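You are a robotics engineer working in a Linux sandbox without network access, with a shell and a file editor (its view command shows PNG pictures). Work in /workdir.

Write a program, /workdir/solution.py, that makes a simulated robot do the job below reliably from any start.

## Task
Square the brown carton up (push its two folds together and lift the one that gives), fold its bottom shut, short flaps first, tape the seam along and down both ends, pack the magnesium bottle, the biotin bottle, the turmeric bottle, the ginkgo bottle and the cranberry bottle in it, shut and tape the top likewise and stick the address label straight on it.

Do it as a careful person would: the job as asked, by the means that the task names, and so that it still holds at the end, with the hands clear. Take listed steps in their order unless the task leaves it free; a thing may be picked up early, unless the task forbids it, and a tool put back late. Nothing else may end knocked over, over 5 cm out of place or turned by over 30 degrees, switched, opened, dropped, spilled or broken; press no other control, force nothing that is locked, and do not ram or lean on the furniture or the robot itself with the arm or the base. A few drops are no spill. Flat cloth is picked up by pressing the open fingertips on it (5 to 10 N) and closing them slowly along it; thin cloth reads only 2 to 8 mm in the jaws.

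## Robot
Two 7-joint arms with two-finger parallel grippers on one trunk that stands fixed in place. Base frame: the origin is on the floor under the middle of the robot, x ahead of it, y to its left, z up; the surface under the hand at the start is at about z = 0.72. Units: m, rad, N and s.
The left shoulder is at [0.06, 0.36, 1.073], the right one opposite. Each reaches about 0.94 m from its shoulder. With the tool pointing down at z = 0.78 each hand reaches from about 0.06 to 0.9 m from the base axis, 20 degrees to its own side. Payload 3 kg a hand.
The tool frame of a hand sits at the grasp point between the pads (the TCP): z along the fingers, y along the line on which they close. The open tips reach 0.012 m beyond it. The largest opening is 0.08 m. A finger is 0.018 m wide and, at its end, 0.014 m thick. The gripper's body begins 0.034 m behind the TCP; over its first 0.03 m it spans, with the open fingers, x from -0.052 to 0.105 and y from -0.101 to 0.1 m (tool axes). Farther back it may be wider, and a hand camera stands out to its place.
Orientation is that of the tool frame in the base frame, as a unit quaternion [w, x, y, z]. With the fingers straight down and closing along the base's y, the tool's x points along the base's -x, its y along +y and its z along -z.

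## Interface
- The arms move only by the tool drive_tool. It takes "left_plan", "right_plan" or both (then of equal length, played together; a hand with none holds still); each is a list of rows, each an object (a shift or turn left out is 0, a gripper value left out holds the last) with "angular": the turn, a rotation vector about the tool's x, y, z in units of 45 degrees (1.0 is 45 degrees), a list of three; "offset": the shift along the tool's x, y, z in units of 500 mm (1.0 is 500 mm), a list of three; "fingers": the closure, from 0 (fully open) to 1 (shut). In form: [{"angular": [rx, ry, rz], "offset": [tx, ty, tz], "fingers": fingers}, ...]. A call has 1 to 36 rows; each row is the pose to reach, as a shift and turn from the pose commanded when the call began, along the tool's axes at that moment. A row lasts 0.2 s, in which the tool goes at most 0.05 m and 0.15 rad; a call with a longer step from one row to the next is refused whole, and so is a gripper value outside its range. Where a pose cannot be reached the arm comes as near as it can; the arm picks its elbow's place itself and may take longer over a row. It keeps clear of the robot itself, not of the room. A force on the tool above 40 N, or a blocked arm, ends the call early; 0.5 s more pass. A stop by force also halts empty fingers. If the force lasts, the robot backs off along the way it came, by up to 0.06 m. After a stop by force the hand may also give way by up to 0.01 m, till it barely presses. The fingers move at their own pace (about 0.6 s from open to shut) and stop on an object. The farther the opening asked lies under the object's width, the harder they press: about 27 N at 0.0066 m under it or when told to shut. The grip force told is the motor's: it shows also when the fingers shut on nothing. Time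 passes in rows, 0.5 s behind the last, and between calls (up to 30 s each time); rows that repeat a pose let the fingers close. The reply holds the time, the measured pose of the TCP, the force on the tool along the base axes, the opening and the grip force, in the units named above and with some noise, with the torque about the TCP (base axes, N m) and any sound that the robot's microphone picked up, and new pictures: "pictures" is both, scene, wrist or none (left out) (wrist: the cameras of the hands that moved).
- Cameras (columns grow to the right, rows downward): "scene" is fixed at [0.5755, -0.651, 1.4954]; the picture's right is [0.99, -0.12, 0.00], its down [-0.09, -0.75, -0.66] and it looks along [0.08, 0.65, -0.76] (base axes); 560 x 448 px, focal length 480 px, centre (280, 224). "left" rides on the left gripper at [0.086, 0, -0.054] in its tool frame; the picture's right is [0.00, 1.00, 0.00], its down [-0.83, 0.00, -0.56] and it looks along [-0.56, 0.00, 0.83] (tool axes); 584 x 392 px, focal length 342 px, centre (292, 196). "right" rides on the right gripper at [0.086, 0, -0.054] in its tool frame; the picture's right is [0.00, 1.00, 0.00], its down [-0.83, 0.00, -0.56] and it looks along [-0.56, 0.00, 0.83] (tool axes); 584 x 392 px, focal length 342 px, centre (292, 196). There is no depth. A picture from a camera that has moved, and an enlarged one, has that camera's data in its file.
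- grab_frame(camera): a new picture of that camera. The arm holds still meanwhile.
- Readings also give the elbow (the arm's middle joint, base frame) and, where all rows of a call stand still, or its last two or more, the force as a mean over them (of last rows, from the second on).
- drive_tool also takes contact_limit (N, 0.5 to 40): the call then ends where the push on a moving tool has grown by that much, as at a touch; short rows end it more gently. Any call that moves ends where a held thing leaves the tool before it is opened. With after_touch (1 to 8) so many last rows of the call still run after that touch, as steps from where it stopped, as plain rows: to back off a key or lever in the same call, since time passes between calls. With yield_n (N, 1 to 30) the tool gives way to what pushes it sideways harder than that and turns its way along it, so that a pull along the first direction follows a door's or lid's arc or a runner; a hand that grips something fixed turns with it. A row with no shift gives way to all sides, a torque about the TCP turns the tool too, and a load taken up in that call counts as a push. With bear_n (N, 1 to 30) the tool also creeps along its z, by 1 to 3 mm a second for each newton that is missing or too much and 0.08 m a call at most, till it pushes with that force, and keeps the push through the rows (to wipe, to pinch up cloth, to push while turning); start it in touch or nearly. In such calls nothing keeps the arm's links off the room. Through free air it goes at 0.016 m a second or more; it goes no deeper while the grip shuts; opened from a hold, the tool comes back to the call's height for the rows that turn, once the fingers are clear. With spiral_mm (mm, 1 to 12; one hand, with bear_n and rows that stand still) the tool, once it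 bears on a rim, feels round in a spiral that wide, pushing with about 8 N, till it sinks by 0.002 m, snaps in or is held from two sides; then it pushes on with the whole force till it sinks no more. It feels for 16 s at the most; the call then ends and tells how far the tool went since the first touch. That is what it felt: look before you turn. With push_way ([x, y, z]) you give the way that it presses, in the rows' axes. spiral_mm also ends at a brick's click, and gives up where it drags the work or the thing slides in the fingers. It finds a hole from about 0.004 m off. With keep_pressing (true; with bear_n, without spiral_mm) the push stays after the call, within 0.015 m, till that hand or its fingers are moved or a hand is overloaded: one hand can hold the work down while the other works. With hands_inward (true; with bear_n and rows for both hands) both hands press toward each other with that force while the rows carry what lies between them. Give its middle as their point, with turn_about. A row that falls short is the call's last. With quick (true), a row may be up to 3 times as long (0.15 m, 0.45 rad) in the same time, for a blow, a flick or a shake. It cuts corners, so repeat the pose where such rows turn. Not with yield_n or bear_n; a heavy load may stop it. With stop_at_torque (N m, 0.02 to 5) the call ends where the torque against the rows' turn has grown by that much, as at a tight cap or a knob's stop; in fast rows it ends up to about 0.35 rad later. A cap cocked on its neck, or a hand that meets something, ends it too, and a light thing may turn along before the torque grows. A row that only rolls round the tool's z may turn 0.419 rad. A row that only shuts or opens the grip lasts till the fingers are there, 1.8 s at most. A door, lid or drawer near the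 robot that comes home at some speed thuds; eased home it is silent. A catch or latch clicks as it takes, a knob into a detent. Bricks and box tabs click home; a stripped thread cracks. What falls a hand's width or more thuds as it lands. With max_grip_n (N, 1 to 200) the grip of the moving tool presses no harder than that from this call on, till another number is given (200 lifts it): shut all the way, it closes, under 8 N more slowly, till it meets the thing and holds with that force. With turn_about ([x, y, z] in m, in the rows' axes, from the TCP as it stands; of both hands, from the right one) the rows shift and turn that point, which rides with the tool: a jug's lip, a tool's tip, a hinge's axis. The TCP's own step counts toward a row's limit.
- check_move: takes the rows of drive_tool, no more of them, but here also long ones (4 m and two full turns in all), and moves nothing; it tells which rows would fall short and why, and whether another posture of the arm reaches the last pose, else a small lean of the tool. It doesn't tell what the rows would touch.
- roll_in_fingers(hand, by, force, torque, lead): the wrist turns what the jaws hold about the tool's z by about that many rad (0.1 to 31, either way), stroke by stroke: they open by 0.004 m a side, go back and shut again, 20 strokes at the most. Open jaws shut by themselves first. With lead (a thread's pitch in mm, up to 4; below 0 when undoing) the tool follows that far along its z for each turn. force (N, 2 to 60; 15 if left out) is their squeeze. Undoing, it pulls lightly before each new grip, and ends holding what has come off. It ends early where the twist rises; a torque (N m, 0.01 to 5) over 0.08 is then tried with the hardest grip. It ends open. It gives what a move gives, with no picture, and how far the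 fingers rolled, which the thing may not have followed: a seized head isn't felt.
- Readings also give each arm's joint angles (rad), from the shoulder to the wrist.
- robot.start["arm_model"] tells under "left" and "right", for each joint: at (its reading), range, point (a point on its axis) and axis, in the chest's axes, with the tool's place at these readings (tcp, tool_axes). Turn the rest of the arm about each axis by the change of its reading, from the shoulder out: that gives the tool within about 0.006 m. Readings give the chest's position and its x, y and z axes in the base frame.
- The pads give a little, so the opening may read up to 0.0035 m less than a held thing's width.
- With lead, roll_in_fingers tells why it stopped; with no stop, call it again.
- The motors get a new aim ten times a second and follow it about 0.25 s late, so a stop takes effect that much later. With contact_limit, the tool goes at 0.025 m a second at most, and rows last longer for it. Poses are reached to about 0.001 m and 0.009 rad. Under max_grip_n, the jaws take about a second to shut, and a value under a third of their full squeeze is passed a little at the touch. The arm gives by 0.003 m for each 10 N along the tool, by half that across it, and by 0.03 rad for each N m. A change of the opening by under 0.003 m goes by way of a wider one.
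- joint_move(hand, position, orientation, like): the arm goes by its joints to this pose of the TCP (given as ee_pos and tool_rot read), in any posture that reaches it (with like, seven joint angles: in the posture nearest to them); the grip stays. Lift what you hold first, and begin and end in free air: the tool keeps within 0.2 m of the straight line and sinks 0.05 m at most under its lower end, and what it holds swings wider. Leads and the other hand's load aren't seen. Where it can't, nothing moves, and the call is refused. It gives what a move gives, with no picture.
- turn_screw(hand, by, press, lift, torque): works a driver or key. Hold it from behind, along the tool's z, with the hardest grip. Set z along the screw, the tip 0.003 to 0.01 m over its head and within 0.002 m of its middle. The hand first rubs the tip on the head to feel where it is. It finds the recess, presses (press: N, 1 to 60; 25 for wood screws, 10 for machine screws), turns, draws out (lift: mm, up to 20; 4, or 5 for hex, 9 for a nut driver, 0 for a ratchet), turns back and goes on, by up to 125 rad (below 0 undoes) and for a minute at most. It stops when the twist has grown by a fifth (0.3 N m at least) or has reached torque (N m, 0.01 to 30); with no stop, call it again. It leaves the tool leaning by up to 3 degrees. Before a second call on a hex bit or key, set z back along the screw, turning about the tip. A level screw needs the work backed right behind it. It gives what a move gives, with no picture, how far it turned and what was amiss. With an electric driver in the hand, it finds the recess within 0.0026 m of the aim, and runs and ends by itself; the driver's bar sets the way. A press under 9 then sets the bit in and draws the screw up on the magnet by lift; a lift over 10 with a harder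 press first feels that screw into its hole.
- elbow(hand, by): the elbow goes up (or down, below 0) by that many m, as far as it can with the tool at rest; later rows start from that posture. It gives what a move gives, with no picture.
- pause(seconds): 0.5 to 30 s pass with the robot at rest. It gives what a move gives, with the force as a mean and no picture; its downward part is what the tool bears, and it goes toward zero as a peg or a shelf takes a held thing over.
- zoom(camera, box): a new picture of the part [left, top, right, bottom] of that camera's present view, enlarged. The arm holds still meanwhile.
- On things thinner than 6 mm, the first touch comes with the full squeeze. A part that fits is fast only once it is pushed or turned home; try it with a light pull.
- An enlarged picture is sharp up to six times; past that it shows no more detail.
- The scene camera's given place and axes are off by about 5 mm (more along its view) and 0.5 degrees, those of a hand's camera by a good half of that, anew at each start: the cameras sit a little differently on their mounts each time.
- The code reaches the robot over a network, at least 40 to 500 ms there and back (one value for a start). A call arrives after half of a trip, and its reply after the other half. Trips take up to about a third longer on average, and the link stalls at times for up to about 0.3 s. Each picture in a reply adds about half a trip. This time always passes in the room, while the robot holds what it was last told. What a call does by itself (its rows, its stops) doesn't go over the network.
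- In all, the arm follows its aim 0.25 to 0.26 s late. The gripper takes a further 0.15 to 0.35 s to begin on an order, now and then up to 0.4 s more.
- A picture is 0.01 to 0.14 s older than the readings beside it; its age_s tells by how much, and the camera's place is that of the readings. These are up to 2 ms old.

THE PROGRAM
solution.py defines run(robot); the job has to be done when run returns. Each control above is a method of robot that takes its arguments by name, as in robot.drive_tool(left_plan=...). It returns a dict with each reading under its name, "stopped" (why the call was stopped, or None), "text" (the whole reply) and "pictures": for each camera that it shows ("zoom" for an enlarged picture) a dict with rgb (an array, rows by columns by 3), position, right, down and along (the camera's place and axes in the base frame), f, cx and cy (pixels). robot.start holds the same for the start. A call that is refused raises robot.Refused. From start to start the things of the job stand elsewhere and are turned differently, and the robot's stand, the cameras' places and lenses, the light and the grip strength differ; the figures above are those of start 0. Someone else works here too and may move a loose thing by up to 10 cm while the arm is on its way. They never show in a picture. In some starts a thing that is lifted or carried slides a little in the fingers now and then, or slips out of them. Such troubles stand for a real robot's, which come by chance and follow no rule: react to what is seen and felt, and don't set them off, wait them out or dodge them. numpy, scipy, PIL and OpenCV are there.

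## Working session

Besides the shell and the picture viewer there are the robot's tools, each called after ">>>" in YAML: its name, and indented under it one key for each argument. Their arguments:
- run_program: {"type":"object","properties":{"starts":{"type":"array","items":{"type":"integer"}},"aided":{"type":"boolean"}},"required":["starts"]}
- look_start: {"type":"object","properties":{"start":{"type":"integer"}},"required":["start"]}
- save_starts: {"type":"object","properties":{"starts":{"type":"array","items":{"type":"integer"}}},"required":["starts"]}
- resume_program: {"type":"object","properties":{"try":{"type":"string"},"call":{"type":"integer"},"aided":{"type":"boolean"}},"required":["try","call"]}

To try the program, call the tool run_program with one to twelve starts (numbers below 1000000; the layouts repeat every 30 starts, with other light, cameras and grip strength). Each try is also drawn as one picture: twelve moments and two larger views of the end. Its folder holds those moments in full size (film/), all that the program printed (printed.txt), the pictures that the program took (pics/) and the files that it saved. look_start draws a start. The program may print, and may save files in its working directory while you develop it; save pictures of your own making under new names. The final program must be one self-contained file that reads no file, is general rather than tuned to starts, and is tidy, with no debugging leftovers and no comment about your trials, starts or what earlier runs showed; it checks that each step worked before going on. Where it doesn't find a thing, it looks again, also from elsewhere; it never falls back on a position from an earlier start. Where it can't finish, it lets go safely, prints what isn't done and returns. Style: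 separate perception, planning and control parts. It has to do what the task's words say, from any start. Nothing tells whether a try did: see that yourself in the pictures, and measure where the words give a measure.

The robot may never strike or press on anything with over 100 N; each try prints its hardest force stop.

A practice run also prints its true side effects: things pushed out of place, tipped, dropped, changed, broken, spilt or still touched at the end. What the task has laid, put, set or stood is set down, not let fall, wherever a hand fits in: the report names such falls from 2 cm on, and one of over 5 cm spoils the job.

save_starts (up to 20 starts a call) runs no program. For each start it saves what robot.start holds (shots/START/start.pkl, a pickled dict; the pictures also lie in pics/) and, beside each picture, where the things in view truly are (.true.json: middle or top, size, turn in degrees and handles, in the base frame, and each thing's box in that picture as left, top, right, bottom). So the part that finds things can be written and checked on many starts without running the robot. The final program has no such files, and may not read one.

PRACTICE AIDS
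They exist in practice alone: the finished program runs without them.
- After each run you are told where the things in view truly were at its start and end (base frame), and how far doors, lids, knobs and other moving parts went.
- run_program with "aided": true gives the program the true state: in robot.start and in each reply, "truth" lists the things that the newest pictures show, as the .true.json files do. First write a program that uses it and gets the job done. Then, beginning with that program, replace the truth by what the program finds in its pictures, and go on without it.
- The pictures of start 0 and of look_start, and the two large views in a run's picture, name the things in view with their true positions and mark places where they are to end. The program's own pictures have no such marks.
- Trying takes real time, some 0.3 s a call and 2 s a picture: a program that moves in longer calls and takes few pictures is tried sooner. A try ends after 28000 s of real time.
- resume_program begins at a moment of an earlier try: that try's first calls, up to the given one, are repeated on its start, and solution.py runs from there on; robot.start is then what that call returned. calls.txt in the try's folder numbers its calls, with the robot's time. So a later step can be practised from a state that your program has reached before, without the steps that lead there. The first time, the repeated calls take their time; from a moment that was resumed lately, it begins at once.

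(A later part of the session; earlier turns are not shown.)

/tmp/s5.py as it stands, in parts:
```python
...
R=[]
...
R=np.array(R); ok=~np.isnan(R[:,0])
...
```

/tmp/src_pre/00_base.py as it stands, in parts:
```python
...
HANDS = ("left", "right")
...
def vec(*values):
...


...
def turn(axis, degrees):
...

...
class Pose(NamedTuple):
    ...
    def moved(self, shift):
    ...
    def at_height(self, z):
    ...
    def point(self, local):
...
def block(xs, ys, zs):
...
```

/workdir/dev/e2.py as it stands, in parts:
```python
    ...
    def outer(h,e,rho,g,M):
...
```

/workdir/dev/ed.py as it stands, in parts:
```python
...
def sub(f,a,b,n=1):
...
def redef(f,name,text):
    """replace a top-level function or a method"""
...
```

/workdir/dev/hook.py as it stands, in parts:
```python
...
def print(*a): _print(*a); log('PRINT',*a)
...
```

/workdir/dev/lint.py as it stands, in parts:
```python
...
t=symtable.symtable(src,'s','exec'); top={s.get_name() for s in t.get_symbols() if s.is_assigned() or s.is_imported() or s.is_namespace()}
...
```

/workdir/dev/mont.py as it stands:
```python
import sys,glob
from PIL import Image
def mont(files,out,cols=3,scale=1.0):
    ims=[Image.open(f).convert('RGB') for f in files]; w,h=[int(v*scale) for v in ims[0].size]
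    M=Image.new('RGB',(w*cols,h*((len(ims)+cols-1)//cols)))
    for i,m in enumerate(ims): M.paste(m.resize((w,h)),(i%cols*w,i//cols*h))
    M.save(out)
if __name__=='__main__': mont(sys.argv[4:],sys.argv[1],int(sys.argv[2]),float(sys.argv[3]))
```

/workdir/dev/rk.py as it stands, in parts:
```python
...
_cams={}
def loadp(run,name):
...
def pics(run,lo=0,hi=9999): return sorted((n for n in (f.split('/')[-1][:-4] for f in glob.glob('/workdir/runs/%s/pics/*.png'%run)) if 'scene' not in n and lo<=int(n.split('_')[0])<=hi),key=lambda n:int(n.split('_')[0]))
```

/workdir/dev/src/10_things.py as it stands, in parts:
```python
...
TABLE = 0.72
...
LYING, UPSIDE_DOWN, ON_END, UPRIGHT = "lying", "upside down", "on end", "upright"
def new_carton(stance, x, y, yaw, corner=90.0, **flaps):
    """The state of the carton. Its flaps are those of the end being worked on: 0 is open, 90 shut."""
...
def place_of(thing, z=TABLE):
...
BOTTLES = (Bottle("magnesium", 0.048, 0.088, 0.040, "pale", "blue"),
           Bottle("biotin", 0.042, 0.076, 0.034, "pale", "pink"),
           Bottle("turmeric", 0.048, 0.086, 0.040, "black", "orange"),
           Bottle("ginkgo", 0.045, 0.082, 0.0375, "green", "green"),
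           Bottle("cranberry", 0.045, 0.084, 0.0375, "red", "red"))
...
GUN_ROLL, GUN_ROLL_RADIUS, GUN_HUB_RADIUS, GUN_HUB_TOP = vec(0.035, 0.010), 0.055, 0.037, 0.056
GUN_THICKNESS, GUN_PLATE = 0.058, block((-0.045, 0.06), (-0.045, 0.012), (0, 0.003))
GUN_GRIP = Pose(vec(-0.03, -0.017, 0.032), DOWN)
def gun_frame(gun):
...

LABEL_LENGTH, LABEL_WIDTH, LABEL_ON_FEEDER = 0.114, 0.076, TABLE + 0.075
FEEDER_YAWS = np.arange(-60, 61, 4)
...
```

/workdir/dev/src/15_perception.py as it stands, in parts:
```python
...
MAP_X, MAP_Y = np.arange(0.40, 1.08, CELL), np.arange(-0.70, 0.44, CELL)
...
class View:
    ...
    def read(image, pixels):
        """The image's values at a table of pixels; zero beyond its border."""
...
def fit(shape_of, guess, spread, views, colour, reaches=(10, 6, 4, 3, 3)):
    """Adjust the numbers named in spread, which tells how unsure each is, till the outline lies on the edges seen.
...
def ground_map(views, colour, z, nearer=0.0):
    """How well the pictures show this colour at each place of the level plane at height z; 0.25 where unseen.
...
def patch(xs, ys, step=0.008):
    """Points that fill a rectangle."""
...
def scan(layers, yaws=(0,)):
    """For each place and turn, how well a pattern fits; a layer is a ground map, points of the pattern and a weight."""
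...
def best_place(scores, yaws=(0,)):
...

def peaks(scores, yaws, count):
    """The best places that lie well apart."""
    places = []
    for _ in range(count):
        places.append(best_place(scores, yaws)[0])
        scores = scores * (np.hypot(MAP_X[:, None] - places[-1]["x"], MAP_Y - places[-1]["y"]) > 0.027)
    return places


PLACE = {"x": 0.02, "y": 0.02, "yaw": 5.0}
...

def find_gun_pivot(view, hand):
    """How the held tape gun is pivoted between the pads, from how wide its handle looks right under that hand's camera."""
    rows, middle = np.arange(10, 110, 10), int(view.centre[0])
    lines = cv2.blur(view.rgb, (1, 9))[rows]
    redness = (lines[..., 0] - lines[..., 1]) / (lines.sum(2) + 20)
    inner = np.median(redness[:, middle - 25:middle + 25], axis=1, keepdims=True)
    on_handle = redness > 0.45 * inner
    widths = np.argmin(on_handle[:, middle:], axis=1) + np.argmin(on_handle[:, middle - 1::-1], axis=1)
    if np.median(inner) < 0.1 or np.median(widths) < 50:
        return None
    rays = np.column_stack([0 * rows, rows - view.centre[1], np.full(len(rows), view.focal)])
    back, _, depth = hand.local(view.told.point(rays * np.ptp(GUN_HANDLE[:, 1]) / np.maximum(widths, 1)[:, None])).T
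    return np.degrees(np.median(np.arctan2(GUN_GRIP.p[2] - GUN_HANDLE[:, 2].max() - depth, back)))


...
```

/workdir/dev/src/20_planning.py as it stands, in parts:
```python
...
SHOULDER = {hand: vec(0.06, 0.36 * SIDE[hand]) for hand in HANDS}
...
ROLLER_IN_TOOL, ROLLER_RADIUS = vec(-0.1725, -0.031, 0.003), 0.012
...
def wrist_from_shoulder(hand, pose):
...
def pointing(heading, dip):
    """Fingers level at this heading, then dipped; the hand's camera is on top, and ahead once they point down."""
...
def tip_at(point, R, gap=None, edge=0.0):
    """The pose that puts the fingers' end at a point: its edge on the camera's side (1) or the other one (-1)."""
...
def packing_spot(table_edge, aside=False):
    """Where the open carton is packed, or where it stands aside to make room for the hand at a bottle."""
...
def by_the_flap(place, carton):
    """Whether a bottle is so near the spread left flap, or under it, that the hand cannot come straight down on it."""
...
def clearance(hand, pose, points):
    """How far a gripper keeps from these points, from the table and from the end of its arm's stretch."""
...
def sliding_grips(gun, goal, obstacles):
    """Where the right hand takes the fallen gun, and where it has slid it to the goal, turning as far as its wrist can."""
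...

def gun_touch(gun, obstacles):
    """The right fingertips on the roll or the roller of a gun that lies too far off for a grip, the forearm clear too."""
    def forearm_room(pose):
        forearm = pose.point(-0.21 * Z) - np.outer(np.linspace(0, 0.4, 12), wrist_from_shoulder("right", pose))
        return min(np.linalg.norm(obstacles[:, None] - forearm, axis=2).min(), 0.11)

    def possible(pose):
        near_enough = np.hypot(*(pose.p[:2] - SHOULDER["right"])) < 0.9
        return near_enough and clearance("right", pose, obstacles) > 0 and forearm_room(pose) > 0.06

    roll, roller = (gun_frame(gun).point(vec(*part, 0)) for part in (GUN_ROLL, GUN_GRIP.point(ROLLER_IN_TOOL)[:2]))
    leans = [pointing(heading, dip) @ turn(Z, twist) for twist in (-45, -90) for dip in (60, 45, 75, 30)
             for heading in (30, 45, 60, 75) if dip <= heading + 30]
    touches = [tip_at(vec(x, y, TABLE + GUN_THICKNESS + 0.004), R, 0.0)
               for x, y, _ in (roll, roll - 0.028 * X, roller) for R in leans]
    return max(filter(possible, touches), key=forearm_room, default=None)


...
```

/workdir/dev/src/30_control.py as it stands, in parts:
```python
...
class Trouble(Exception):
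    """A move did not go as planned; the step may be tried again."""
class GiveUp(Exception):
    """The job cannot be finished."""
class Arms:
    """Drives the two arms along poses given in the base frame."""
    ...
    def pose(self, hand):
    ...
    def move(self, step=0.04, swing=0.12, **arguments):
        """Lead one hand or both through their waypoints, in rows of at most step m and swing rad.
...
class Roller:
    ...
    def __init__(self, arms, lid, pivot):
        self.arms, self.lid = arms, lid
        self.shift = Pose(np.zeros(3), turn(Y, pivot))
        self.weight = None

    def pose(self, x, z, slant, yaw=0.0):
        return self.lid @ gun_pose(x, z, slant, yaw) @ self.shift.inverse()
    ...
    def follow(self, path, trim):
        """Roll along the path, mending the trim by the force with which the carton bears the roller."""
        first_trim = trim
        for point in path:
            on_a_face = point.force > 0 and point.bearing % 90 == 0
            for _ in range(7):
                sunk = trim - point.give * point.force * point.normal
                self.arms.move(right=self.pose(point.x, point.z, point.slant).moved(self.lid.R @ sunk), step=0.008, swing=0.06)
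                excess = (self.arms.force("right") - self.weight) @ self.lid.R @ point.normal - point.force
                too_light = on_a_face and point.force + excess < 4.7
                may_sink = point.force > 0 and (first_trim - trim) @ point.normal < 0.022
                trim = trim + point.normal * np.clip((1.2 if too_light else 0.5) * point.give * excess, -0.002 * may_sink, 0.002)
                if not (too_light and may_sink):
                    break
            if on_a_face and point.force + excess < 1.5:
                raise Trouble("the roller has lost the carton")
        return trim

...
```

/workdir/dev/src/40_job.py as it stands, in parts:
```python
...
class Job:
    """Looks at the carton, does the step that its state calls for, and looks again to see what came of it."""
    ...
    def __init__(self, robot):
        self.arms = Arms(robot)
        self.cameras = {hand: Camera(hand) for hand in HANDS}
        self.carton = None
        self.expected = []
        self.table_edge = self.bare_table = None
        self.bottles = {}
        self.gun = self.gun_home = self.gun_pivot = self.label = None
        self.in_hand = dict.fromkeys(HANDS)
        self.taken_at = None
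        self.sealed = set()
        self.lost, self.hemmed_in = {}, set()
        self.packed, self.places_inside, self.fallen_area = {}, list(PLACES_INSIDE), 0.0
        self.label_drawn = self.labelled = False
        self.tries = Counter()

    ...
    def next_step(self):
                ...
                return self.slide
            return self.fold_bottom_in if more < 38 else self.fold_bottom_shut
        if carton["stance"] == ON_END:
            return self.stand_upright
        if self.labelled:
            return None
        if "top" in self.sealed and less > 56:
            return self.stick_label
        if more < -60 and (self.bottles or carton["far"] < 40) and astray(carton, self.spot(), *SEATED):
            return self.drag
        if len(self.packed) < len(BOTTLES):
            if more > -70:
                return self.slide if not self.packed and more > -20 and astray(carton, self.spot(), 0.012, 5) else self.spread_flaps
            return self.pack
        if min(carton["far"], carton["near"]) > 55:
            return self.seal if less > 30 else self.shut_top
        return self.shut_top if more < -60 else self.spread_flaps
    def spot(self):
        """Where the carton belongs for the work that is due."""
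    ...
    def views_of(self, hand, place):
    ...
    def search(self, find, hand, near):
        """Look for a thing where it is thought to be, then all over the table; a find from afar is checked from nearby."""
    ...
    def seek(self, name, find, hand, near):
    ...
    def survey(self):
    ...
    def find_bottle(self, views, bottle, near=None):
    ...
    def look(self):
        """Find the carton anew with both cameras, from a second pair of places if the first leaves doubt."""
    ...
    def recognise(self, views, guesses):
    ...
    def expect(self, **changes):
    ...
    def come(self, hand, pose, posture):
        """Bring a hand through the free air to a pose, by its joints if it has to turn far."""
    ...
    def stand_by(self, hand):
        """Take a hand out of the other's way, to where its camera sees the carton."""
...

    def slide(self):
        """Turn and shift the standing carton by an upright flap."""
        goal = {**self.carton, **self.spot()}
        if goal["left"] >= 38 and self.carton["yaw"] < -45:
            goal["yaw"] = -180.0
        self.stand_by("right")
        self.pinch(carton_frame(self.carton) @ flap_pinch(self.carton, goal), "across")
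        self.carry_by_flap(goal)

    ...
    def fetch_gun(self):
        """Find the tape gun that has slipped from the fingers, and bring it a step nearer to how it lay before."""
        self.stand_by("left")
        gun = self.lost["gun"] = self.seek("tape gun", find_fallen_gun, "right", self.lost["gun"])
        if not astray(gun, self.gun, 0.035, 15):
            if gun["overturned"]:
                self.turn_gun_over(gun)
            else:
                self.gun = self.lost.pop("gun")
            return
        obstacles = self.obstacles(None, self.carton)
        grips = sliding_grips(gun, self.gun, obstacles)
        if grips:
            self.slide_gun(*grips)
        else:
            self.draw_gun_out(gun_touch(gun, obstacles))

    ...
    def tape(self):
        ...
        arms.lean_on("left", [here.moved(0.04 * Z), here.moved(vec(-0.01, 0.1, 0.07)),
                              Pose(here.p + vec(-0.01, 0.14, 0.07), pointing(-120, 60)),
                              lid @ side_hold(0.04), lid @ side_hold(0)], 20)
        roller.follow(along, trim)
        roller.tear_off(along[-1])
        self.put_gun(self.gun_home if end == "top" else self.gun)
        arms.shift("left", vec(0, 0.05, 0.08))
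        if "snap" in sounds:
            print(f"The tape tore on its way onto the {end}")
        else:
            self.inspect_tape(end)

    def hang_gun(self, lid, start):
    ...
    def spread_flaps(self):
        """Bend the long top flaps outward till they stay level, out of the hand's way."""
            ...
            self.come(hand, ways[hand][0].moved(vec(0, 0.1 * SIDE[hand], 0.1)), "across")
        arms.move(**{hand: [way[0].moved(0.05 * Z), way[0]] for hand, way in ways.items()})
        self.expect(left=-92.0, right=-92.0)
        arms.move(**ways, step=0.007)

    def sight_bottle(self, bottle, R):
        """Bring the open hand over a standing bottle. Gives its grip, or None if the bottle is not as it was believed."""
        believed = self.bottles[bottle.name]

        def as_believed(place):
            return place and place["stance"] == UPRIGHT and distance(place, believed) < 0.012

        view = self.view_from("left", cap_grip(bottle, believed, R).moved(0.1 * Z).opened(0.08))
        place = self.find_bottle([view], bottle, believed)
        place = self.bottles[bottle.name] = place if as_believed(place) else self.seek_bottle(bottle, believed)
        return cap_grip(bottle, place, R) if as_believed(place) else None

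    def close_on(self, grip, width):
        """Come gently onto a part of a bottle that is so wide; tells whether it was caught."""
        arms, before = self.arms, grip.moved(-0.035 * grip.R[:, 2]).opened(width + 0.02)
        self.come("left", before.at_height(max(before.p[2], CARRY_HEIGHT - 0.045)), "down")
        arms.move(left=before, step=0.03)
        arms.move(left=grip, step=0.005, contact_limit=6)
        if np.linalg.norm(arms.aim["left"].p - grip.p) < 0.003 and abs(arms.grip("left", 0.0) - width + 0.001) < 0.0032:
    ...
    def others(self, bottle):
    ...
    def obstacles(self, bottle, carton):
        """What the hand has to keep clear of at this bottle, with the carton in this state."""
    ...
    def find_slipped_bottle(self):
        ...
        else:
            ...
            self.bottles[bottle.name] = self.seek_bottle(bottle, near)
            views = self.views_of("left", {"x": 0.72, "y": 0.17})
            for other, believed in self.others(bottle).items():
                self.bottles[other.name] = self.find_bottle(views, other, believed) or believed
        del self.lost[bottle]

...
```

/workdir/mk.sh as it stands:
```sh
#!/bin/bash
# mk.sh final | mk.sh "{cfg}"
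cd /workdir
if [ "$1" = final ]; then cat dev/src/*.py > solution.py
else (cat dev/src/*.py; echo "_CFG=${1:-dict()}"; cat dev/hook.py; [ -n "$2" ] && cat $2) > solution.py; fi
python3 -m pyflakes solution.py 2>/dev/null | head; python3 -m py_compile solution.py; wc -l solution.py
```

View /tmp/a.png

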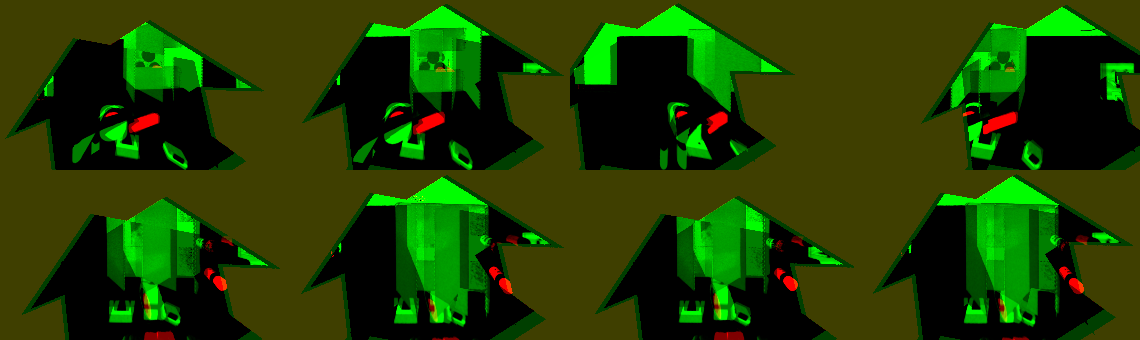

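```bash
cd /workdir; cp -r dev/src dev/src_bak12; cat > /tmp/e.py <<'E'
exec(open('/workdir/dev/ed.py').read())
sub(T,'''LABEL_LENGTH, LABEL_WIDTH, LABEL_ON_FEEDER =''','''def loose_handle_shape(handle):
    """The bare part of the handle, placed by its own middle."""
    return [place_of(handle, handle["z"]).point(block((-0.054, 0.054), (-0.012, 0.012), (-0.012, 0.012)))]


LABEL_LENGTH, LABEL_WIDTH, LABEL_ON_FEEDER =''')
sub(P,'''def find_gun_pivot(''','''def find_roll_on_edge(views):
    """The roll of a tape gun that has come to rest on its edge: at that end of the handle where tape is seen."""
    yaws, bar = np.arange(-90, 90, 5), patch((-0.05, 0.05), (0, 0))
    red, tape = ground_map(views, "red", TABLE + 0.03), ground_map(views, "orange", TABLE + 0.07)
    place, score = best_place(scan([(red, bar, 1), (red, np.vstack([bar + (0, 0.03), bar - (0, 0.03)]), -0.6)], yaws), yaws)
    handle, support = fit(loose_handle_shape, {**place, "z": TABLE + 0.03}, {**PLACE, "z": 0.01}, views, "red")
    taped = scan([(tape, patch((-0.02, 0.02), (-0.02, 0.02)), 1)])[0]
    x, y, _ = max((place_of(handle).point(end * 0.13 * X) for end in (1, -1)), key=lambda point: at_place(taped, point))
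    found = score > 0.7 and support > 0.45 and at_place(taped, (x, y)) > 0.2
    if _DEV: print(place, score, handle, support, x, y, at_place(taped, (x, y)))
    return {"x": x, "y": y, "yaw": handle["yaw"]} if found else None


def find_gun_pivot(''')
sub(P,'''def peaks(''','''def at_place(ground, point):
    return ground[np.argmin(np.abs(MAP_X - point[0])), np.argmin(np.abs(MAP_Y - point[1]))]


def peaks(''')
E
python3 /tmp/e.py; cat > /tmp/t215.py <<'E'
exec(open('/workdir/dev/rk.py').read()); _DEV=1
np.set_printoptions(legacy='1.21')
for run,prs in (('092_start215',[('466','468'),('471','473'),('475','477'),('479','481')]),('092_start217',[('209','211'),('213','215'),('230','232'),('234','236'),('239','241'),('243','245')])):
    loadp(run,'003_right')
    for pr in prs:
        v=[loadp(run,n+'_right') for n in pr]
        print(run,pr,find_roll_on_edge(v))
E
python3 /tmp/t215.py | sed -E 's/([0-9]\.[0-9]{3})[0-9]+/\1/g'
cat > /tmp/t191.py <<'E'
exec(open('/workdir/dev/rk.py').read())
exec(open('/workdir/dev/src/30_control.py').read()); exec(open('/workdir/dev/src/40_job.py').read())
np.set_printoptions(legacy='1.21')
run='092_start191'
Arms.__init__=lambda s,r:None
s=Job(None); P=[p for p in pics(run) if not p.startswith('000')]
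for h in HANDS: _cams[run,h]=s.cameras[h]
it=iter(P); s.views_from=lambda **k:[loadp(run,next(it)) for h in k]
s.survey(); print(s.bottles)
s.carton=new_carton(UPRIGHT,s.table_edge+0.083,-0.125,0.0)
v=[loadp(run,n) for n in ('345_left','346_right')]; print(s.recognise(v,[s.carton]),s.carton)
for b in BOTTLES: print(b.name,s.find_bottle(v[:1],b,s.bottles[b.name]))
E
python3 /tmp/t191.py | sed -E 's/([0-9]\.[0-9]{3})[0-9]+/\1/g'; python3 dev/mont.py /tmp/a.png 3 0.8 runs/092_start191/pics/{195_right,211_left,311_left,329_left,345_left,358_left}.png
```

```text
{'x': 0.892, 'y': -0.119, 'yaw': -70.0} 0.994 {'x': 0.888, 'y': -0.120, 'yaw': -70.768, 'z': 0.750} 0.723 0.931 -0.242 0.871
092_start215 ('466', '468') {'x': 0.931, 'y': -0.242, 'yaw': -70.768}
{'x': 0.892, 'y': -0.119, 'yaw': -65.0} 0.991 {'x': 0.892, 'y': -0.119, 'yaw': -67.938, 'z': 0.747} 0.717 0.941 -0.240 0.864
092_start215 ('471', '473') {'x': 0.941, 'y': -0.240, 'yaw': -67.938}
{'x': 0.896, 'y': -0.111, 'yaw': -35.0} 0.885 {'x': 0.898, 'y': -0.111, 'yaw': -37.419, 'z': 0.747} 0.381 1.001 -0.190 0.530
092_start215 ('475', '477') None
{'x': 0.888, 'y': -0.111, 'yaw': -70.0} 0.995 {'x': 0.888, 'y': -0.111, 'yaw': -70.636, 'z': 0.748} 0.885 0.931 -0.233 0.684
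092_start215 ('479', '481') {'x': 0.931, 'y': -0.233, 'yaw': -70.636}
{'x': 0.844, 'y': 0.168, 'yaw': 35.0} 0.836 {'x': 0.844, 'y': 0.169, 'yaw': 36.875, 'z': 0.748} 0.290 0.948 0.247 0.250
092_start217 ('209', '211') None
{'x': 0.848, 'y': 0.168, 'yaw': 45.0} 0.816 {'x': 0.846, 'y': 0.165, 'yaw': 45.356, 'z': 0.749} 0.276 0.938 0.258 0.133
092_start217 ('213', '215') None
{'x': 0.844, 'y': 0.168, 'yaw': 35.0} 0.850 {'x': 0.845, 'y': 0.169, 'yaw': 37.110, 'z': 0.748} 0.385 0.949 0.247 0.250
092_start217 ('230', '232') None
{'x': 0.840, 'y': 0.164, 'yaw': 40.0} 0.830 {'x': 0.844, 'y': 0.164, 'yaw': 41.473, 'z': 0.747} 0.181 0.941 0.250 0.085
092_start217 ('234', '236') None
{'x': 0.948, 'y': -0.095, 'yaw': 35.0} 0.992 {'x': 0.956, 'y': -0.092, 'yaw': 33.375, 'z': 0.748} 0.342 0.847 -0.164 0.372
092_start217 ('239', '241') None
{'x': 0.844, 'y': 0.152, 'yaw': 25.0} 0.734 {'x': 0.852, 'y': 0.157, 'yaw': 24.406, 'z': 0.745} 0.275 0.971 0.211 0.002
092_start217 ('243', '245') None
{'magnesium': {'stance': 'upright', 'x': 0.613, 'y': 0.064, 'yaw': 0.0, 'floor': 0.72}, 'biotin': {'stance': 'upright', 'x': 0.644, 'y': 0.214, 'yaw': 0.0, 'floor': 0.72}, 'turmeric': {'stance': 'upright', 'x': 0.696, 'y': 0.087, 'yaw': 0.0, 'floor': 0.72}, 'ginkgo': {'stance': 'upright', 'x': 0.731, 'y': 0.189, 'yaw': 0.0, 'floor': 0.72}, 'cranberry': {'stance': 'upright', 'x': 0.854, 'y': 0.081, 'yaw': 0.0, 'floor': 0.72}}
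True {'stance': 'upright', 'x': 0.625, 'y': -0.127, 'yaw': 0.023, 'corner': 92.249, 'right': 0.595, 'far': 0.159, 'left': 0.969, 'near': -0.600}
magnesium {'stance': 'upright', 'x': 0.613, 'y': 0.063, 'yaw': 0.0, 'floor': 0.72}
biotin {'stance': 'upright', 'x': 0.645, 'y': 0.215, 'yaw': 0.0, 'floor': 0.72}
turmeric {'stance': 'upright', 'x': 0.697, 'y': 0.087, 'yaw': 0.0, 'floor': 0.72}
ginkgo {'stance': 'upright', 'x': 0.728, 'y': 0.189, 'yaw': 0.0, 'floor': 0.72}
cranberry {'stance': 'upright', 'x': 0.774, 'y': 0.111, 'yaw': 0.0, 'floor': 0.72}
```

View /tmp/a.png

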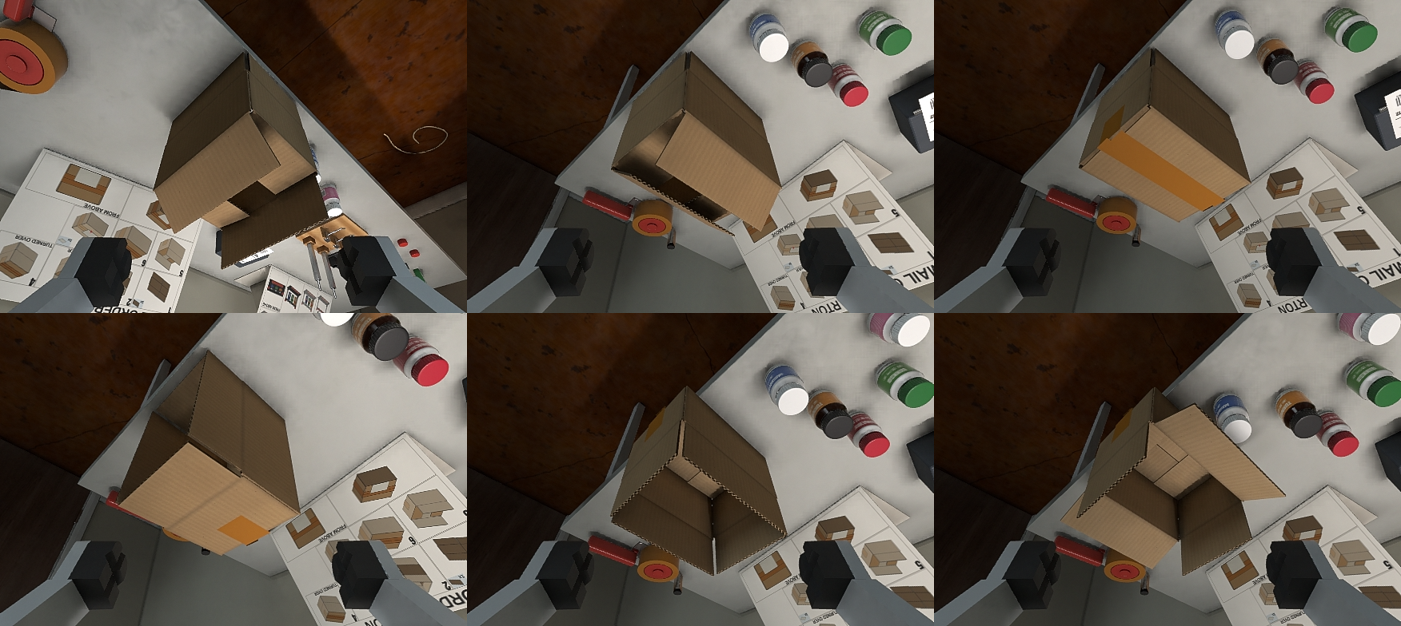

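```bash
cd /workdir; cat > /tmp/e.py <<'E'
exec(open('/workdir/dev/ed.py').read())
sub(P,'''    if _DEV: print(place, score, handle, support, x, y, at_place(taped, (x, y)))
''','')
sub(P,"support > 0.45 and at_place(taped, (x, y)) > 0.2","support > 0.55 and at_place(taped, (x, y)) > 0.3")
redef(L,'gun_touch','''
def gun_tops(gun):
    """Points on the roll and the roller of a lying gun."""
    roll, roller = (gun_frame(gun).point(vec(*part, 0)) for part in (GUN_ROLL, GUN_GRIP.point(ROLLER_IN_TOOL)[:2]))
    return [vec(x, y, TABLE + GUN_THICKNESS + 0.004) for x, y, _ in (roll, roll - 0.028 * X, roller)]


def gun_touch(tops, obstacles):
    """The right fingertips on one of these points of a gun that cannot be gripped as it lies, the forearm clear too."""
    def forearm_room(pose):
        forearm = pose.point(-0.21 * Z) - np.outer(np.linspace(0, 0.4, 12), wrist_from_shoulder("right", pose))
        return min(np.linalg.norm(obstacles[:, None] - forearm, axis=2).min(), 0.11)

    def possible(pose):
        near_enough = np.hypot(*(pose.p[:2] - SHOULDER["right"])) < 0.9
        return near_enough and clearance("right", pose, obstacles) > 0 and forearm_room(pose) > 0.06

    leans = [pointing(heading, dip) @ turn(Z, twist) for twist in (-45, -90) for dip in (60, 45, 75, 30)
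             for heading in (30, 45, 60, 75) if dip <= heading + 30]
    return max(filter(possible, [tip_at(top, R, 0.0) for top in tops for R in leans]), key=forearm_room, default=None)


def toppling_way(roll):
    """The direction across a gun that stands on its edge, toward the free part of the table."""
    across = place_of(roll).R[:, 1]
    return across * np.sign(across @ vec(0.7 - roll["x"], -0.34 - roll["y"], 0))
''')
sub(J,'''        gun = self.lost["gun"] = self.seek("tape gun", find_fallen_gun, "right", self.lost["gun"])
''','''        gun = self.search(find_fallen_gun, "right", self.lost["gun"])
        if gun is None:
            self.topple_gun(self.seek("tape gun", find_roll_on_edge, "right", self.lost["gun"]))
            return
        self.lost["gun"] = gun
''')
sub(J,'''        obstacles = self.obstacles(None, self.carton)
        grips = sliding_grips(gun, self.gun, obstacles)
''','''        grips = sliding_grips(gun, self.gun, self.obstacles(None, self.carton))
''')
sub(J,"self.draw_gun_out(gun_touch(gun, obstacles))","self.draw_gun_out(gun)")
redef(J,'draw_gun_out','''
    def touch_gun(self, tops, depth, force):
        """Set the right fingertips on the fallen gun, feeling so far down; gives the options that keep them bearing on it."""
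        arms, touch = self.arms, gun_touch(tops, self.obstacles(None, self.carton))
        if touch is None:
            raise GiveUp("the tape gun has fallen out of reach")
        y, height = self.gun["y"] - 0.03, max(0.86, touch.p[2] + 0.04)
        self.come("right", touch._replace(p=vec(0.75, y, 0.9)), "from the side")
        arms.move(right=[touch._replace(p=vec(min(touch.p[0], 0.86), y, height)), touch.at_height(height), touch.moved(0.03 * Z)])
        if not arms.move(right=touch.moved(-depth * Z), step=0.005, contact_limit=4):
            raise Trouble("the fingers did not meet the tape gun")
        bearing = {"bear_n": force, "push_way": (-Z @ touch.R).tolist()}
        arms.move(right=[arms.aim["right"]] * 6, **bearing)
        return bearing

    def draw_gun_out(self, gun):
        """Drag the gun out from behind the carton under the fingertips."""
        arms, goal = self.arms, vec(0.75, self.gun["y"] - 0.03)
        bearing = self.touch_gun(gun_tops(gun), 0.015, 10)
        here = arms.aim["right"]
        way = [vec(min(here.p[0], 0.87), here.p[1] - 0.03), vec(0.85, goal[1] + 0.08), goal]
        self.lost["gun"] = dict(zip("xy", goal))
        arms.move(right=[here._replace(p=vec(*point, here.p[2])) for point in way], step=0.012, **bearing)
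        arms.shift("right", 0.1 * Z)

    def topple_gun(self, roll):
        """Draw the top of the roll sideways, till the gun that stands on its edge lies flat."""
        way, top = toppling_way(roll), vec(roll["x"], roll["y"], TABLE + 2 * GUN_ROLL_RADIUS)
        bearing = self.touch_gun([top, top + 0.015 * way], 0.045, 6)
        self.lost["gun"] = dict(zip("xy", top + 0.06 * way))
        self.arms.shift("right", 0.09 * way, step=0.005, **bearing)
        self.arms.shift("right", 0.1 * Z)
''')
# tape run is always finished
sub(C,'''        self.weight = None
''','''        self.weight = None
        self.lost_touch = False
''')
sub(C,'''            if on_a_face and point.force + excess < 1.5:
                raise Trouble("the roller has lost the carton")
''','''            self.lost_touch |= bool(on_a_face and point.force + excess < 1.5)
''')
sub(C,'''        """Roll along the path, mending the trim by the force with which the carton bears the roller."""''',
'''        """Roll along the path, mending the trim by the force with which the carton bears the roller.

        It goes on where it loses touch: the tape ties the gun to the carton till it is torn off at the path's end.
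        """''')
sub(J,'''            print(f"The tape tore on its way onto the {end}")
''','''            print(f"The tape tore on its way onto the {end}")
        elif roller.lost_touch:
            print(f"The roller did not press the tape on all the way over the {end}")
''')
# a bottle under a flap
sub(J,'''        self.label_drawn = self.labelled = False
''','''        self.flap_hindered = self.label_drawn = self.labelled = False
''')
sub(J,'''        if more < -60 and (self.bottles or''','''        if self.flap_hindered:
            return self.free_flap
        if more < -60 and (self.bottles or''')
sub(J,'''        arms.move(**{hand: [way[0].moved(0.05 * Z), way[0]] for hand, way in ways.items()})
        self.expect(left=-92.0, right=-92.0)
        arms.move(**ways, step=0.007)
''','''        arms.move(**{hand: [way[0].moved(0.05 * Z), way[0]] for hand, way in ways.items()})
        self.expect(left=-92.0, right=-92.0)
        self.flap_hindered = True
        arms.move(**ways, step=0.007)
        self.flap_hindered = False

    def free_flap(self):
        """A long flap would not bend; if a bottle has come to stand under it, the flaps are spread with the carton aside."""
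        self.stand_by("right")
        self.look_over_bottles()
        self.flap_hindered = False
        if any(by_the_flap(place, self.carton) for place in self.bottles.values()):
            shift = self.drag if max(self.carton["left"], self.carton["right"]) < -40 else self.slide
            shift(packing_spot(self.table_edge, True))
            self.look()
            self.spread_flaps()

    def look_over_bottles(self, but=None):
        views = self.views_of("left", {"x": 0.72, "y": 0.17})
        for bottle, believed in self.others(but).items():
            self.bottles[bottle.name] = self.find_bottle(views, bottle, believed) or believed
''')
sub(J,'''            views = self.views_of("left", {"x": 0.72, "y": 0.17})
            for other, believed in self.others(bottle).items():
                self.bottles[other.name] = self.find_bottle(views, other, believed) or believed
''','''            self.look_over_bottles(but=bottle)
''')
sub(J,'''    def slide(self):
        """Turn and shift the standing carton by an upright flap."""
        goal = {**self.carton, **self.spot()}''','''    def slide(self, goal=None):
        """Turn and shift the standing carton by an upright flap."""
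        goal = {**self.carton, **(goal or self.spot())}''')
sub(J,'''views = self.views_of("left", {"x": 0.72, "y": 0.17})''','''views = self.views_of("left", {"x": 0.72, "y": 0.14})''')
E
python3 /tmp/e.py && ./mk.sh final && python3 dev/lint.py; cat >> /tmp/t191.py <<'E'
v=[loadp(run,n) for n in ('358_left','359_right')]; print(s.recognise(v,[{**s.carton,'left':-92.,'right':-92.},s.carton]),s.carton)
for b in BOTTLES: print(b.name,s.find_bottle(v[:1],b,s.bottles[b.name]))
roll={'x':0.931,'y':-0.242,'yaw':-70.}; s.bottles={}; s.carton.update(left=30.,right=30.,far=40.,near=40.)
way=toppling_way(roll); top=vec(roll['x'],roll['y'],TABLE+2*GUN_ROLL_RADIUS); t=gun_touch([top,top+0.015*way],s.obstacles(None,s.carton)); print(way,t)
print(follow('right',[t._replace(p=vec(.75,-.45,.9)),t._replace(p=vec(.86,-.45,.88)),t.at_height(.88),t,t.moved(-.045*Z),t.moved(.09*way-.05*Z)],'from the side'))
g={'x':.86,'y':-.2,'yaw':-80.,'overturned':False}; print(gun_touch(gun_tops(g),s.obstacles(None,s.carton)).p)
E
python3 /tmp/t191.py | tail -13| sed -E 's/([0-9]\.[0-9]{3})[0-9]+/\1/g'; python3 /tmp/t215.py | head -4
```

```text
2485 solution.py
long lines 0 max 132
ginkgo {'stance': 'upright', 'x': 0.728, 'y': 0.189, 'yaw': 0.0, 'floor': 0.72}
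cranberry {'stance': 'upright', 'x': 0.774, 'y': 0.111, 'yaw': 0.0, 'floor': 0.72}
True {'stance': 'upright', 'x': 0.627, 'y': -0.131, 'yaw': -1.023, 'corner': 92.524, 'right': -65.537, 'far': 0.344, 'left': -61.246, 'near': -1.493}
magnesium {'stance': 'upright', 'x': 0.628, 'y': 0.011, 'yaw': 0.0, 'floor': 0.72}
biotin {'stance': 'upright', 'x': 0.646, 'y': 0.216, 'yaw': 0.0, 'floor': 0.72}
turmeric {'stance': 'upright', 'x': 0.698, 'y': 0.087, 'yaw': 0.0, 'floor': 0.72}
ginkgo {'stance': 'upright', 'x': 0.728, 'y': 0.188, 'yaw': 0.0, 'floor': 0.72}
cranberry {'stance': 'upright', 'x': 0.774, 'y': 0.111, 'yaw': 0.0, 'floor': 0.72}
[-0.94  -0.342 -0.   ] Pose(p=array([ 0.926, -0.245,  0.84 ]), R=array([[ 0.177,  0.884,  0.433],
       [ 0.919, -0.306,  0.25 ],
       [ 0.354,  0.354, -0.866]]), gap=0.0)
([(0.0, 0.95, 6), (0.0, 0.82, 7), (0.0, 0.41, 7), (0.0, 0.44, 7), (0.0, 0.35, 2), (0.0, 0.74, 2)], array([ 0.18,  0.99, -0.06,  1.42,  0.8 ,  0.33,  1.28]))
[ 0.871 -0.236  0.792]
092_start215 ('466', '468') {'x': 0.931122893927823, 'y': -0.24295697819893514, 'yaw': -70.76826484046838}
092_start215 ('471', '473') {'x': 0.9410795208099739, 'y': -0.24017874865083622, 'yaw': -67.93819653193285}
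092_start215 ('475', '477') None
092_start215 ('479', '481') {'x': 0.9313457809286789, 'y': -0.23391267847772795, 'yaw': -70.63625541729232}
```

>>> run_program:
  starts: [191,215,241,243,245,247,249,250,251,252,253,270]

```text
start 191: the program ran to its end; ended at 941 s after 554 calls; force stops 0; side effects: none; picture: runs/094_start191/film.png
truly, at the start (base frame, m): brown carton middle [0.677, -0.1, 0.722], turned -81.0 degrees; magnesium bottle middle [0.615, 0.064, 0.764], turned -65.0 degrees; brown carton inside top [0.628, -0.108, 0.798], turned -81.0 degrees; biotin bottle middle [0.646, 0.216, 0.758], turned -135.0 degrees; turmeric bottle middle [0.698, 0.089, 0.763], turned -48.0 degrees; ginkgo bottle middle [0.733, 0.191, 0.761], turned -85.0 degrees; cranberry bottle middle [0.857, 0.082, 0.762], turned -120.0 degrees; address label middle [0.923, 0.215, 0.795], turned -97.0 degrees; brown carton back wall middle [0.701, -0.248, 0.731], turned to 178.0 degrees (shut 90.0, open 0.0); brown carton back bottom flap middle [0.608, -0.263, 0.731], turned to 0.0 degrees (shut 90.0, open 0.0); brown carton right wall middle [0.706, -0.278, 0.724], turned to 2.0 degrees (shut 90.0, open 0.0); brown carton right bottom flap middle [0.617, -0.292, 0.724], turned to -0.0 degrees (shut 90.0, open 0.0); brown carton front bottom flap middle [0.584, -0.115, 0.722], turned to 0.0 degrees (shut 90.0, open 0.0); brown carton left wall middle [0.672, -0.07, 0.728], turned to 2.0 degrees (shut 90.0, open 0.0); brown carton back top flap middle [0.793, -0.233, 0.731], turned to 0.0 degrees (shut 90.0, open 0.0); brown carton left bottom flap middle [0.583, -0.085, 0.728], turned to 0.0 degrees (shut 90.0, open 0.0)
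truly, at the end (base frame, m): brown carton middle [0.628, -0.049, 0.777], turned 1.0 degrees; address label middle [0.627, -0.157, 0.835], turned -89.0 degrees; brown carton left top flap middle [0.563, -0.125, 0.829], turned to 89.9 degrees (shut 90.0, open 0.0); brown carton front top flap middle [0.628, -0.087, 0.833], turned to 90.2 degrees (shut 90.0, open 0.0); brown carton back top flap middle [0.635, -0.164, 0.833], turned to 90.2 degrees (shut 90.0, open 0.0); brown carton left wall middle [0.525, -0.127, 0.777], turned to 87.6 degrees (shut 90.0, open 0.0); brown carton back wall middle [0.635, -0.203, 0.777], turned to 92.4 degrees (shut 90.0, open 0.0); brown carton right top flap middle [0.7, -0.127, 0.829], turned to 89.9 degrees (shut 90.0, open 0.0); brown carton right wall middle [0.738, -0.125, 0.777], turned to 87.6 degrees (shut 90.0, open 0.0)
truly, parts that move: brown carton back wall turns from 90 (shut) to 0 (open) degrees: 178 at the start, 45 to 178 on the way, 92.4 at the end; brown carton back bottom flap turns from 90 (shut) to 0 (open) degrees: 0 at the start, -1.4 to 90.3 on the way, 90 at the end; brown carton right wall turns from 90 (shut) to 0 (open) degrees: 2 at the start, 2 to 135 on the way, 87.6 at the end; brown carton right bottom flap turns from 90 (shut) to 0 (open) degrees: -0 at the start, -0 to 92.3 on the way, 89.7 at the end; brown carton front bottom flap turns from 90 (shut) to 0 (open) degrees: 0 at the start, -1.5 to 90.3 on the way, 90 at the end; brown carton left wall turns from 90 (shut) to 0 (open) degrees: 2 at the start, 2 to 87.7 on the way, 87.6 at the end; brown carton back top flap turns from 90 (shut) to 0 (open) degrees: 0 at the start, -161.3 to 90.6 on the way, 90.2 at the end; brown carton left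 bottom flap turns from 90 (shut) to 0 (open) degrees: 0 at the start, 0 to 91 on the way, 89.7 at the end
The carton is packed, taped and labelled.

start 215: the program ran to its end; ended at 900 s after 542 calls; force stops 0; side effects: none; picture: runs/094_start215/film.png
truly, at the start (base frame, m): brown carton middle [0.708, -0.083, 0.722], turned -91.0 degrees; magnesium bottle middle [0.616, 0.142, 0.764], turned -96.0 degrees; brown carton inside top [0.659, -0.082, 0.798], turned -91.0 degrees; biotin bottle middle [0.671, 0.218, 0.758], turned -86.0 degrees; turmeric bottle middle [0.696, 0.104, 0.763], turned -62.0 degrees; ginkgo bottle middle [0.756, 0.234, 0.761], turned -69.0 degrees; cranberry bottle middle [0.793, 0.077, 0.762], turned -64.0 degrees; address label middle [0.912, 0.233, 0.795], turned -97.0 degrees; brown carton back bottom flap middle [0.612, -0.232, 0.731], turned to 0.0 degrees (shut 90.0, open 0.0); brown carton back wall middle [0.706, -0.233, 0.731], turned to 178.0 degrees (shut 90.0, open 0.0); brown carton front bottom flap middle [0.614, -0.082, 0.722], turned to 0.0 degrees (shut 90.0, open 0.0); brown carton left bottom flap middle [0.619, -0.052, 0.728], turned to 0.0 degrees (shut 90.0, open 0.0); display hook middle [0.721, 0.363, 0.755], turned -90.0 degrees; brown carton left wall middle [0.709, -0.053, 0.728], turned to 2.0 degrees (shut 90.0, open 0.0); display hook middle [0.721, 0.415, 0.755], turned -90.0 degrees; stand post middle [0.815, 0.375, 0.809], turned -90.0 degrees
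truly, at the end (base frame, m): brown carton middle [0.627, -0.036, 0.777], turned 0.0 degrees; address label middle [0.62, -0.14, 0.835], turned -90.0 degrees; brown carton left top flap middle [0.562, -0.112, 0.829], turned to 89.9 degrees (shut 90.0, open 0.0); brown carton back top flap middle [0.634, -0.152, 0.833], turned to 90.2 degrees (shut 90.0, open 0.0); brown carton front top flap middle [0.628, -0.075, 0.833], turned to 90.2 degrees (shut 90.0, open 0.0); brown carton left wall middle [0.524, -0.114, 0.777], turned to 87.8 degrees (shut 90.0, open 0.0); brown carton back wall middle [0.634, -0.19, 0.777], turned to 92.2 degrees (shut 90.0, open 0.0); brown carton right top flap middle [0.699, -0.114, 0.829], turned to 89.9 degrees (shut 90.0, open 0.0); brown carton right wall middle [0.738, -0.113, 0.777], turned to 87.8 degrees (shut 90.0, open 0.0)
truly, parts that move: brown carton back bottom flap turns from 90 (shut) to 0 (open) degrees: 0 at the start, -1.4 to 90.3 on the way, 90 at the end; brown carton back wall turns from 90 (shut) to 0 (open) degrees: 178 at the start, 45 to 178 on the way, 92.2 at the end; brown carton front bottom flap turns from 90 (shut) to 0 (open) degrees: 0 at the start, -1.5 to 90.3 on the way, 90 at the end; brown carton left bottom flap turns from 90 (shut) to 0 (open) degrees: 0 at the start, 0 to 91.6 on the way, 89.7 at the end; brown carton left wall turns from 90 (shut) to 0 (open) degrees: 2 at the start, 2 to 87.9 on the way, 87.8 at the end; brown carton left top flap turns from 90 (shut) to 0 (open) degrees: 0 at the start, 0 to 101.1 on the way, 89.9 at the end; brown carton back top flap turns from 90 (shut) to 0 (open) degrees: 0 at the start, -164 to 90.7 on the way, 90.2 at the end; brown carton right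 wall turns from 90 (shut) to 0 (open) degrees: 2 at the start, 2 to 135 on the way, 87.8 at the end
The carton is packed, taped and labelled.

start 241: the program ran to its end; ended at 1355 s after 698 calls; force stops 0; side effects: none; picture: runs/094_start241/film.png
truly, at the start (base frame, m): brown carton middle [0.7, -0.036, 0.722], turned -96.0 degrees; magnesium bottle middle [0.602, 0.129, 0.764], turned -65.0 degrees; brown carton inside top [0.651, -0.031, 0.798], turned -96.0 degrees; biotin bottle middle [0.653, 0.239, 0.758], turned -87.0 degrees; turmeric bottle middle [0.703, 0.132, 0.763], turned -60.0 degrees; ginkgo bottle middle [0.759, 0.24, 0.761], turned -113.0 degrees; cranberry bottle middle [0.821, 0.166, 0.762], turned -101.0 degrees; address label middle [0.936, 0.211, 0.795], turned -115.0 degrees; display hook middle [0.721, 0.363, 0.755], turned -90.0 degrees; display hook middle [0.721, 0.415, 0.755], turned -90.0 degrees; brown carton back bottom flap middle [0.591, -0.176, 0.731], turned to 0.0 degrees (shut 90.0, open 0.0); stand post middle [0.815, 0.375, 0.809], turned -90.0 degrees; display hook middle [0.721, 0.467, 0.755], turned -90.0 degrees; brown carton right bottom flap middle [0.592, -0.206, 0.724], turned to -0.0 degrees (shut 90.0, open 0.0); stand post middle [0.815, 0.455, 0.809], turned -90.0 degrees; parts holder middle [0.755, 0.415, 0.742], turned -90.0 degrees
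truly, at the end (base frame, m): brown carton middle [0.627, -0.045, 0.777], turned 0.0 degrees; address label middle [0.625, -0.151, 0.835], turned -90.0 degrees; brown carton left top flap middle [0.561, -0.12, 0.829], turned to 89.9 degrees (shut 90.0, open 0.0); brown carton front top flap middle [0.627, -0.083, 0.833], turned to 90.2 degrees (shut 90.0, open 0.0); brown carton back top flap middle [0.633, -0.16, 0.833], turned to 90.2 degrees (shut 90.0, open 0.0); brown carton left wall middle [0.523, -0.121, 0.777], turned to 87.5 degrees (shut 90.0, open 0.0); brown carton back wall middle [0.633, -0.198, 0.777], turned to 92.5 degrees (shut 90.0, open 0.0); brown carton right top flap middle [0.699, -0.123, 0.829], turned to 89.9 degrees (shut 90.0, open 0.0); brown carton right wall middle [0.737, -0.121, 0.777], turned to 87.5 degrees (shut 90.0, open 0.0)
truly, parts that move: brown carton back bottom flap turns from 90 (shut) to 0 (open) degrees: 0 at the start, -1.5 to 90.3 on the way, 90 at the end; brown carton right bottom flap turns from 90 (shut) to 0 (open) degrees: -0 at the start, -0 to 92.2 on the way, 89.7 at the end; brown carton left bottom flap turns from 90 (shut) to 0 (open) degrees: 0 at the start, 0 to 91.4 on the way, 89.7 at the end; brown carton front bottom flap turns from 90 (shut) to 0 (open) degrees: 0 at the start, -1.5 to 90.3 on the way, 90 at the end; brown carton back wall turns from 90 (shut) to 0 (open) degrees: 178 at the start, 45 to 178 on the way, 92.5 at the end; brown carton right wall turns from 90 (shut) to 0 (open) degrees: 2 at the start, 2 to 135 on the way, 87.5 at the end; brown carton left wall turns from 90 (shut) to 0 (open) degrees: 2 at the start, 2 to 88.1 on the way, 87.5 at the end; brown carton right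 top flap turns from 90 (shut) to 0 (open) degrees: -0 at the start, -0 to 102.8 on the way, 89.9 at the end
Trying again: the fingers did not catch the biotin bottle
Trying again: stopped in row 7 (left hand): the held thing left the tool; the commanded pose is now the measured one
The carton is packed, taped and labelled.

start 243: the program ran to its end; ended at 969 s after 566 calls; force stops 0; side effects: none; picture: runs/094_start243/film.png
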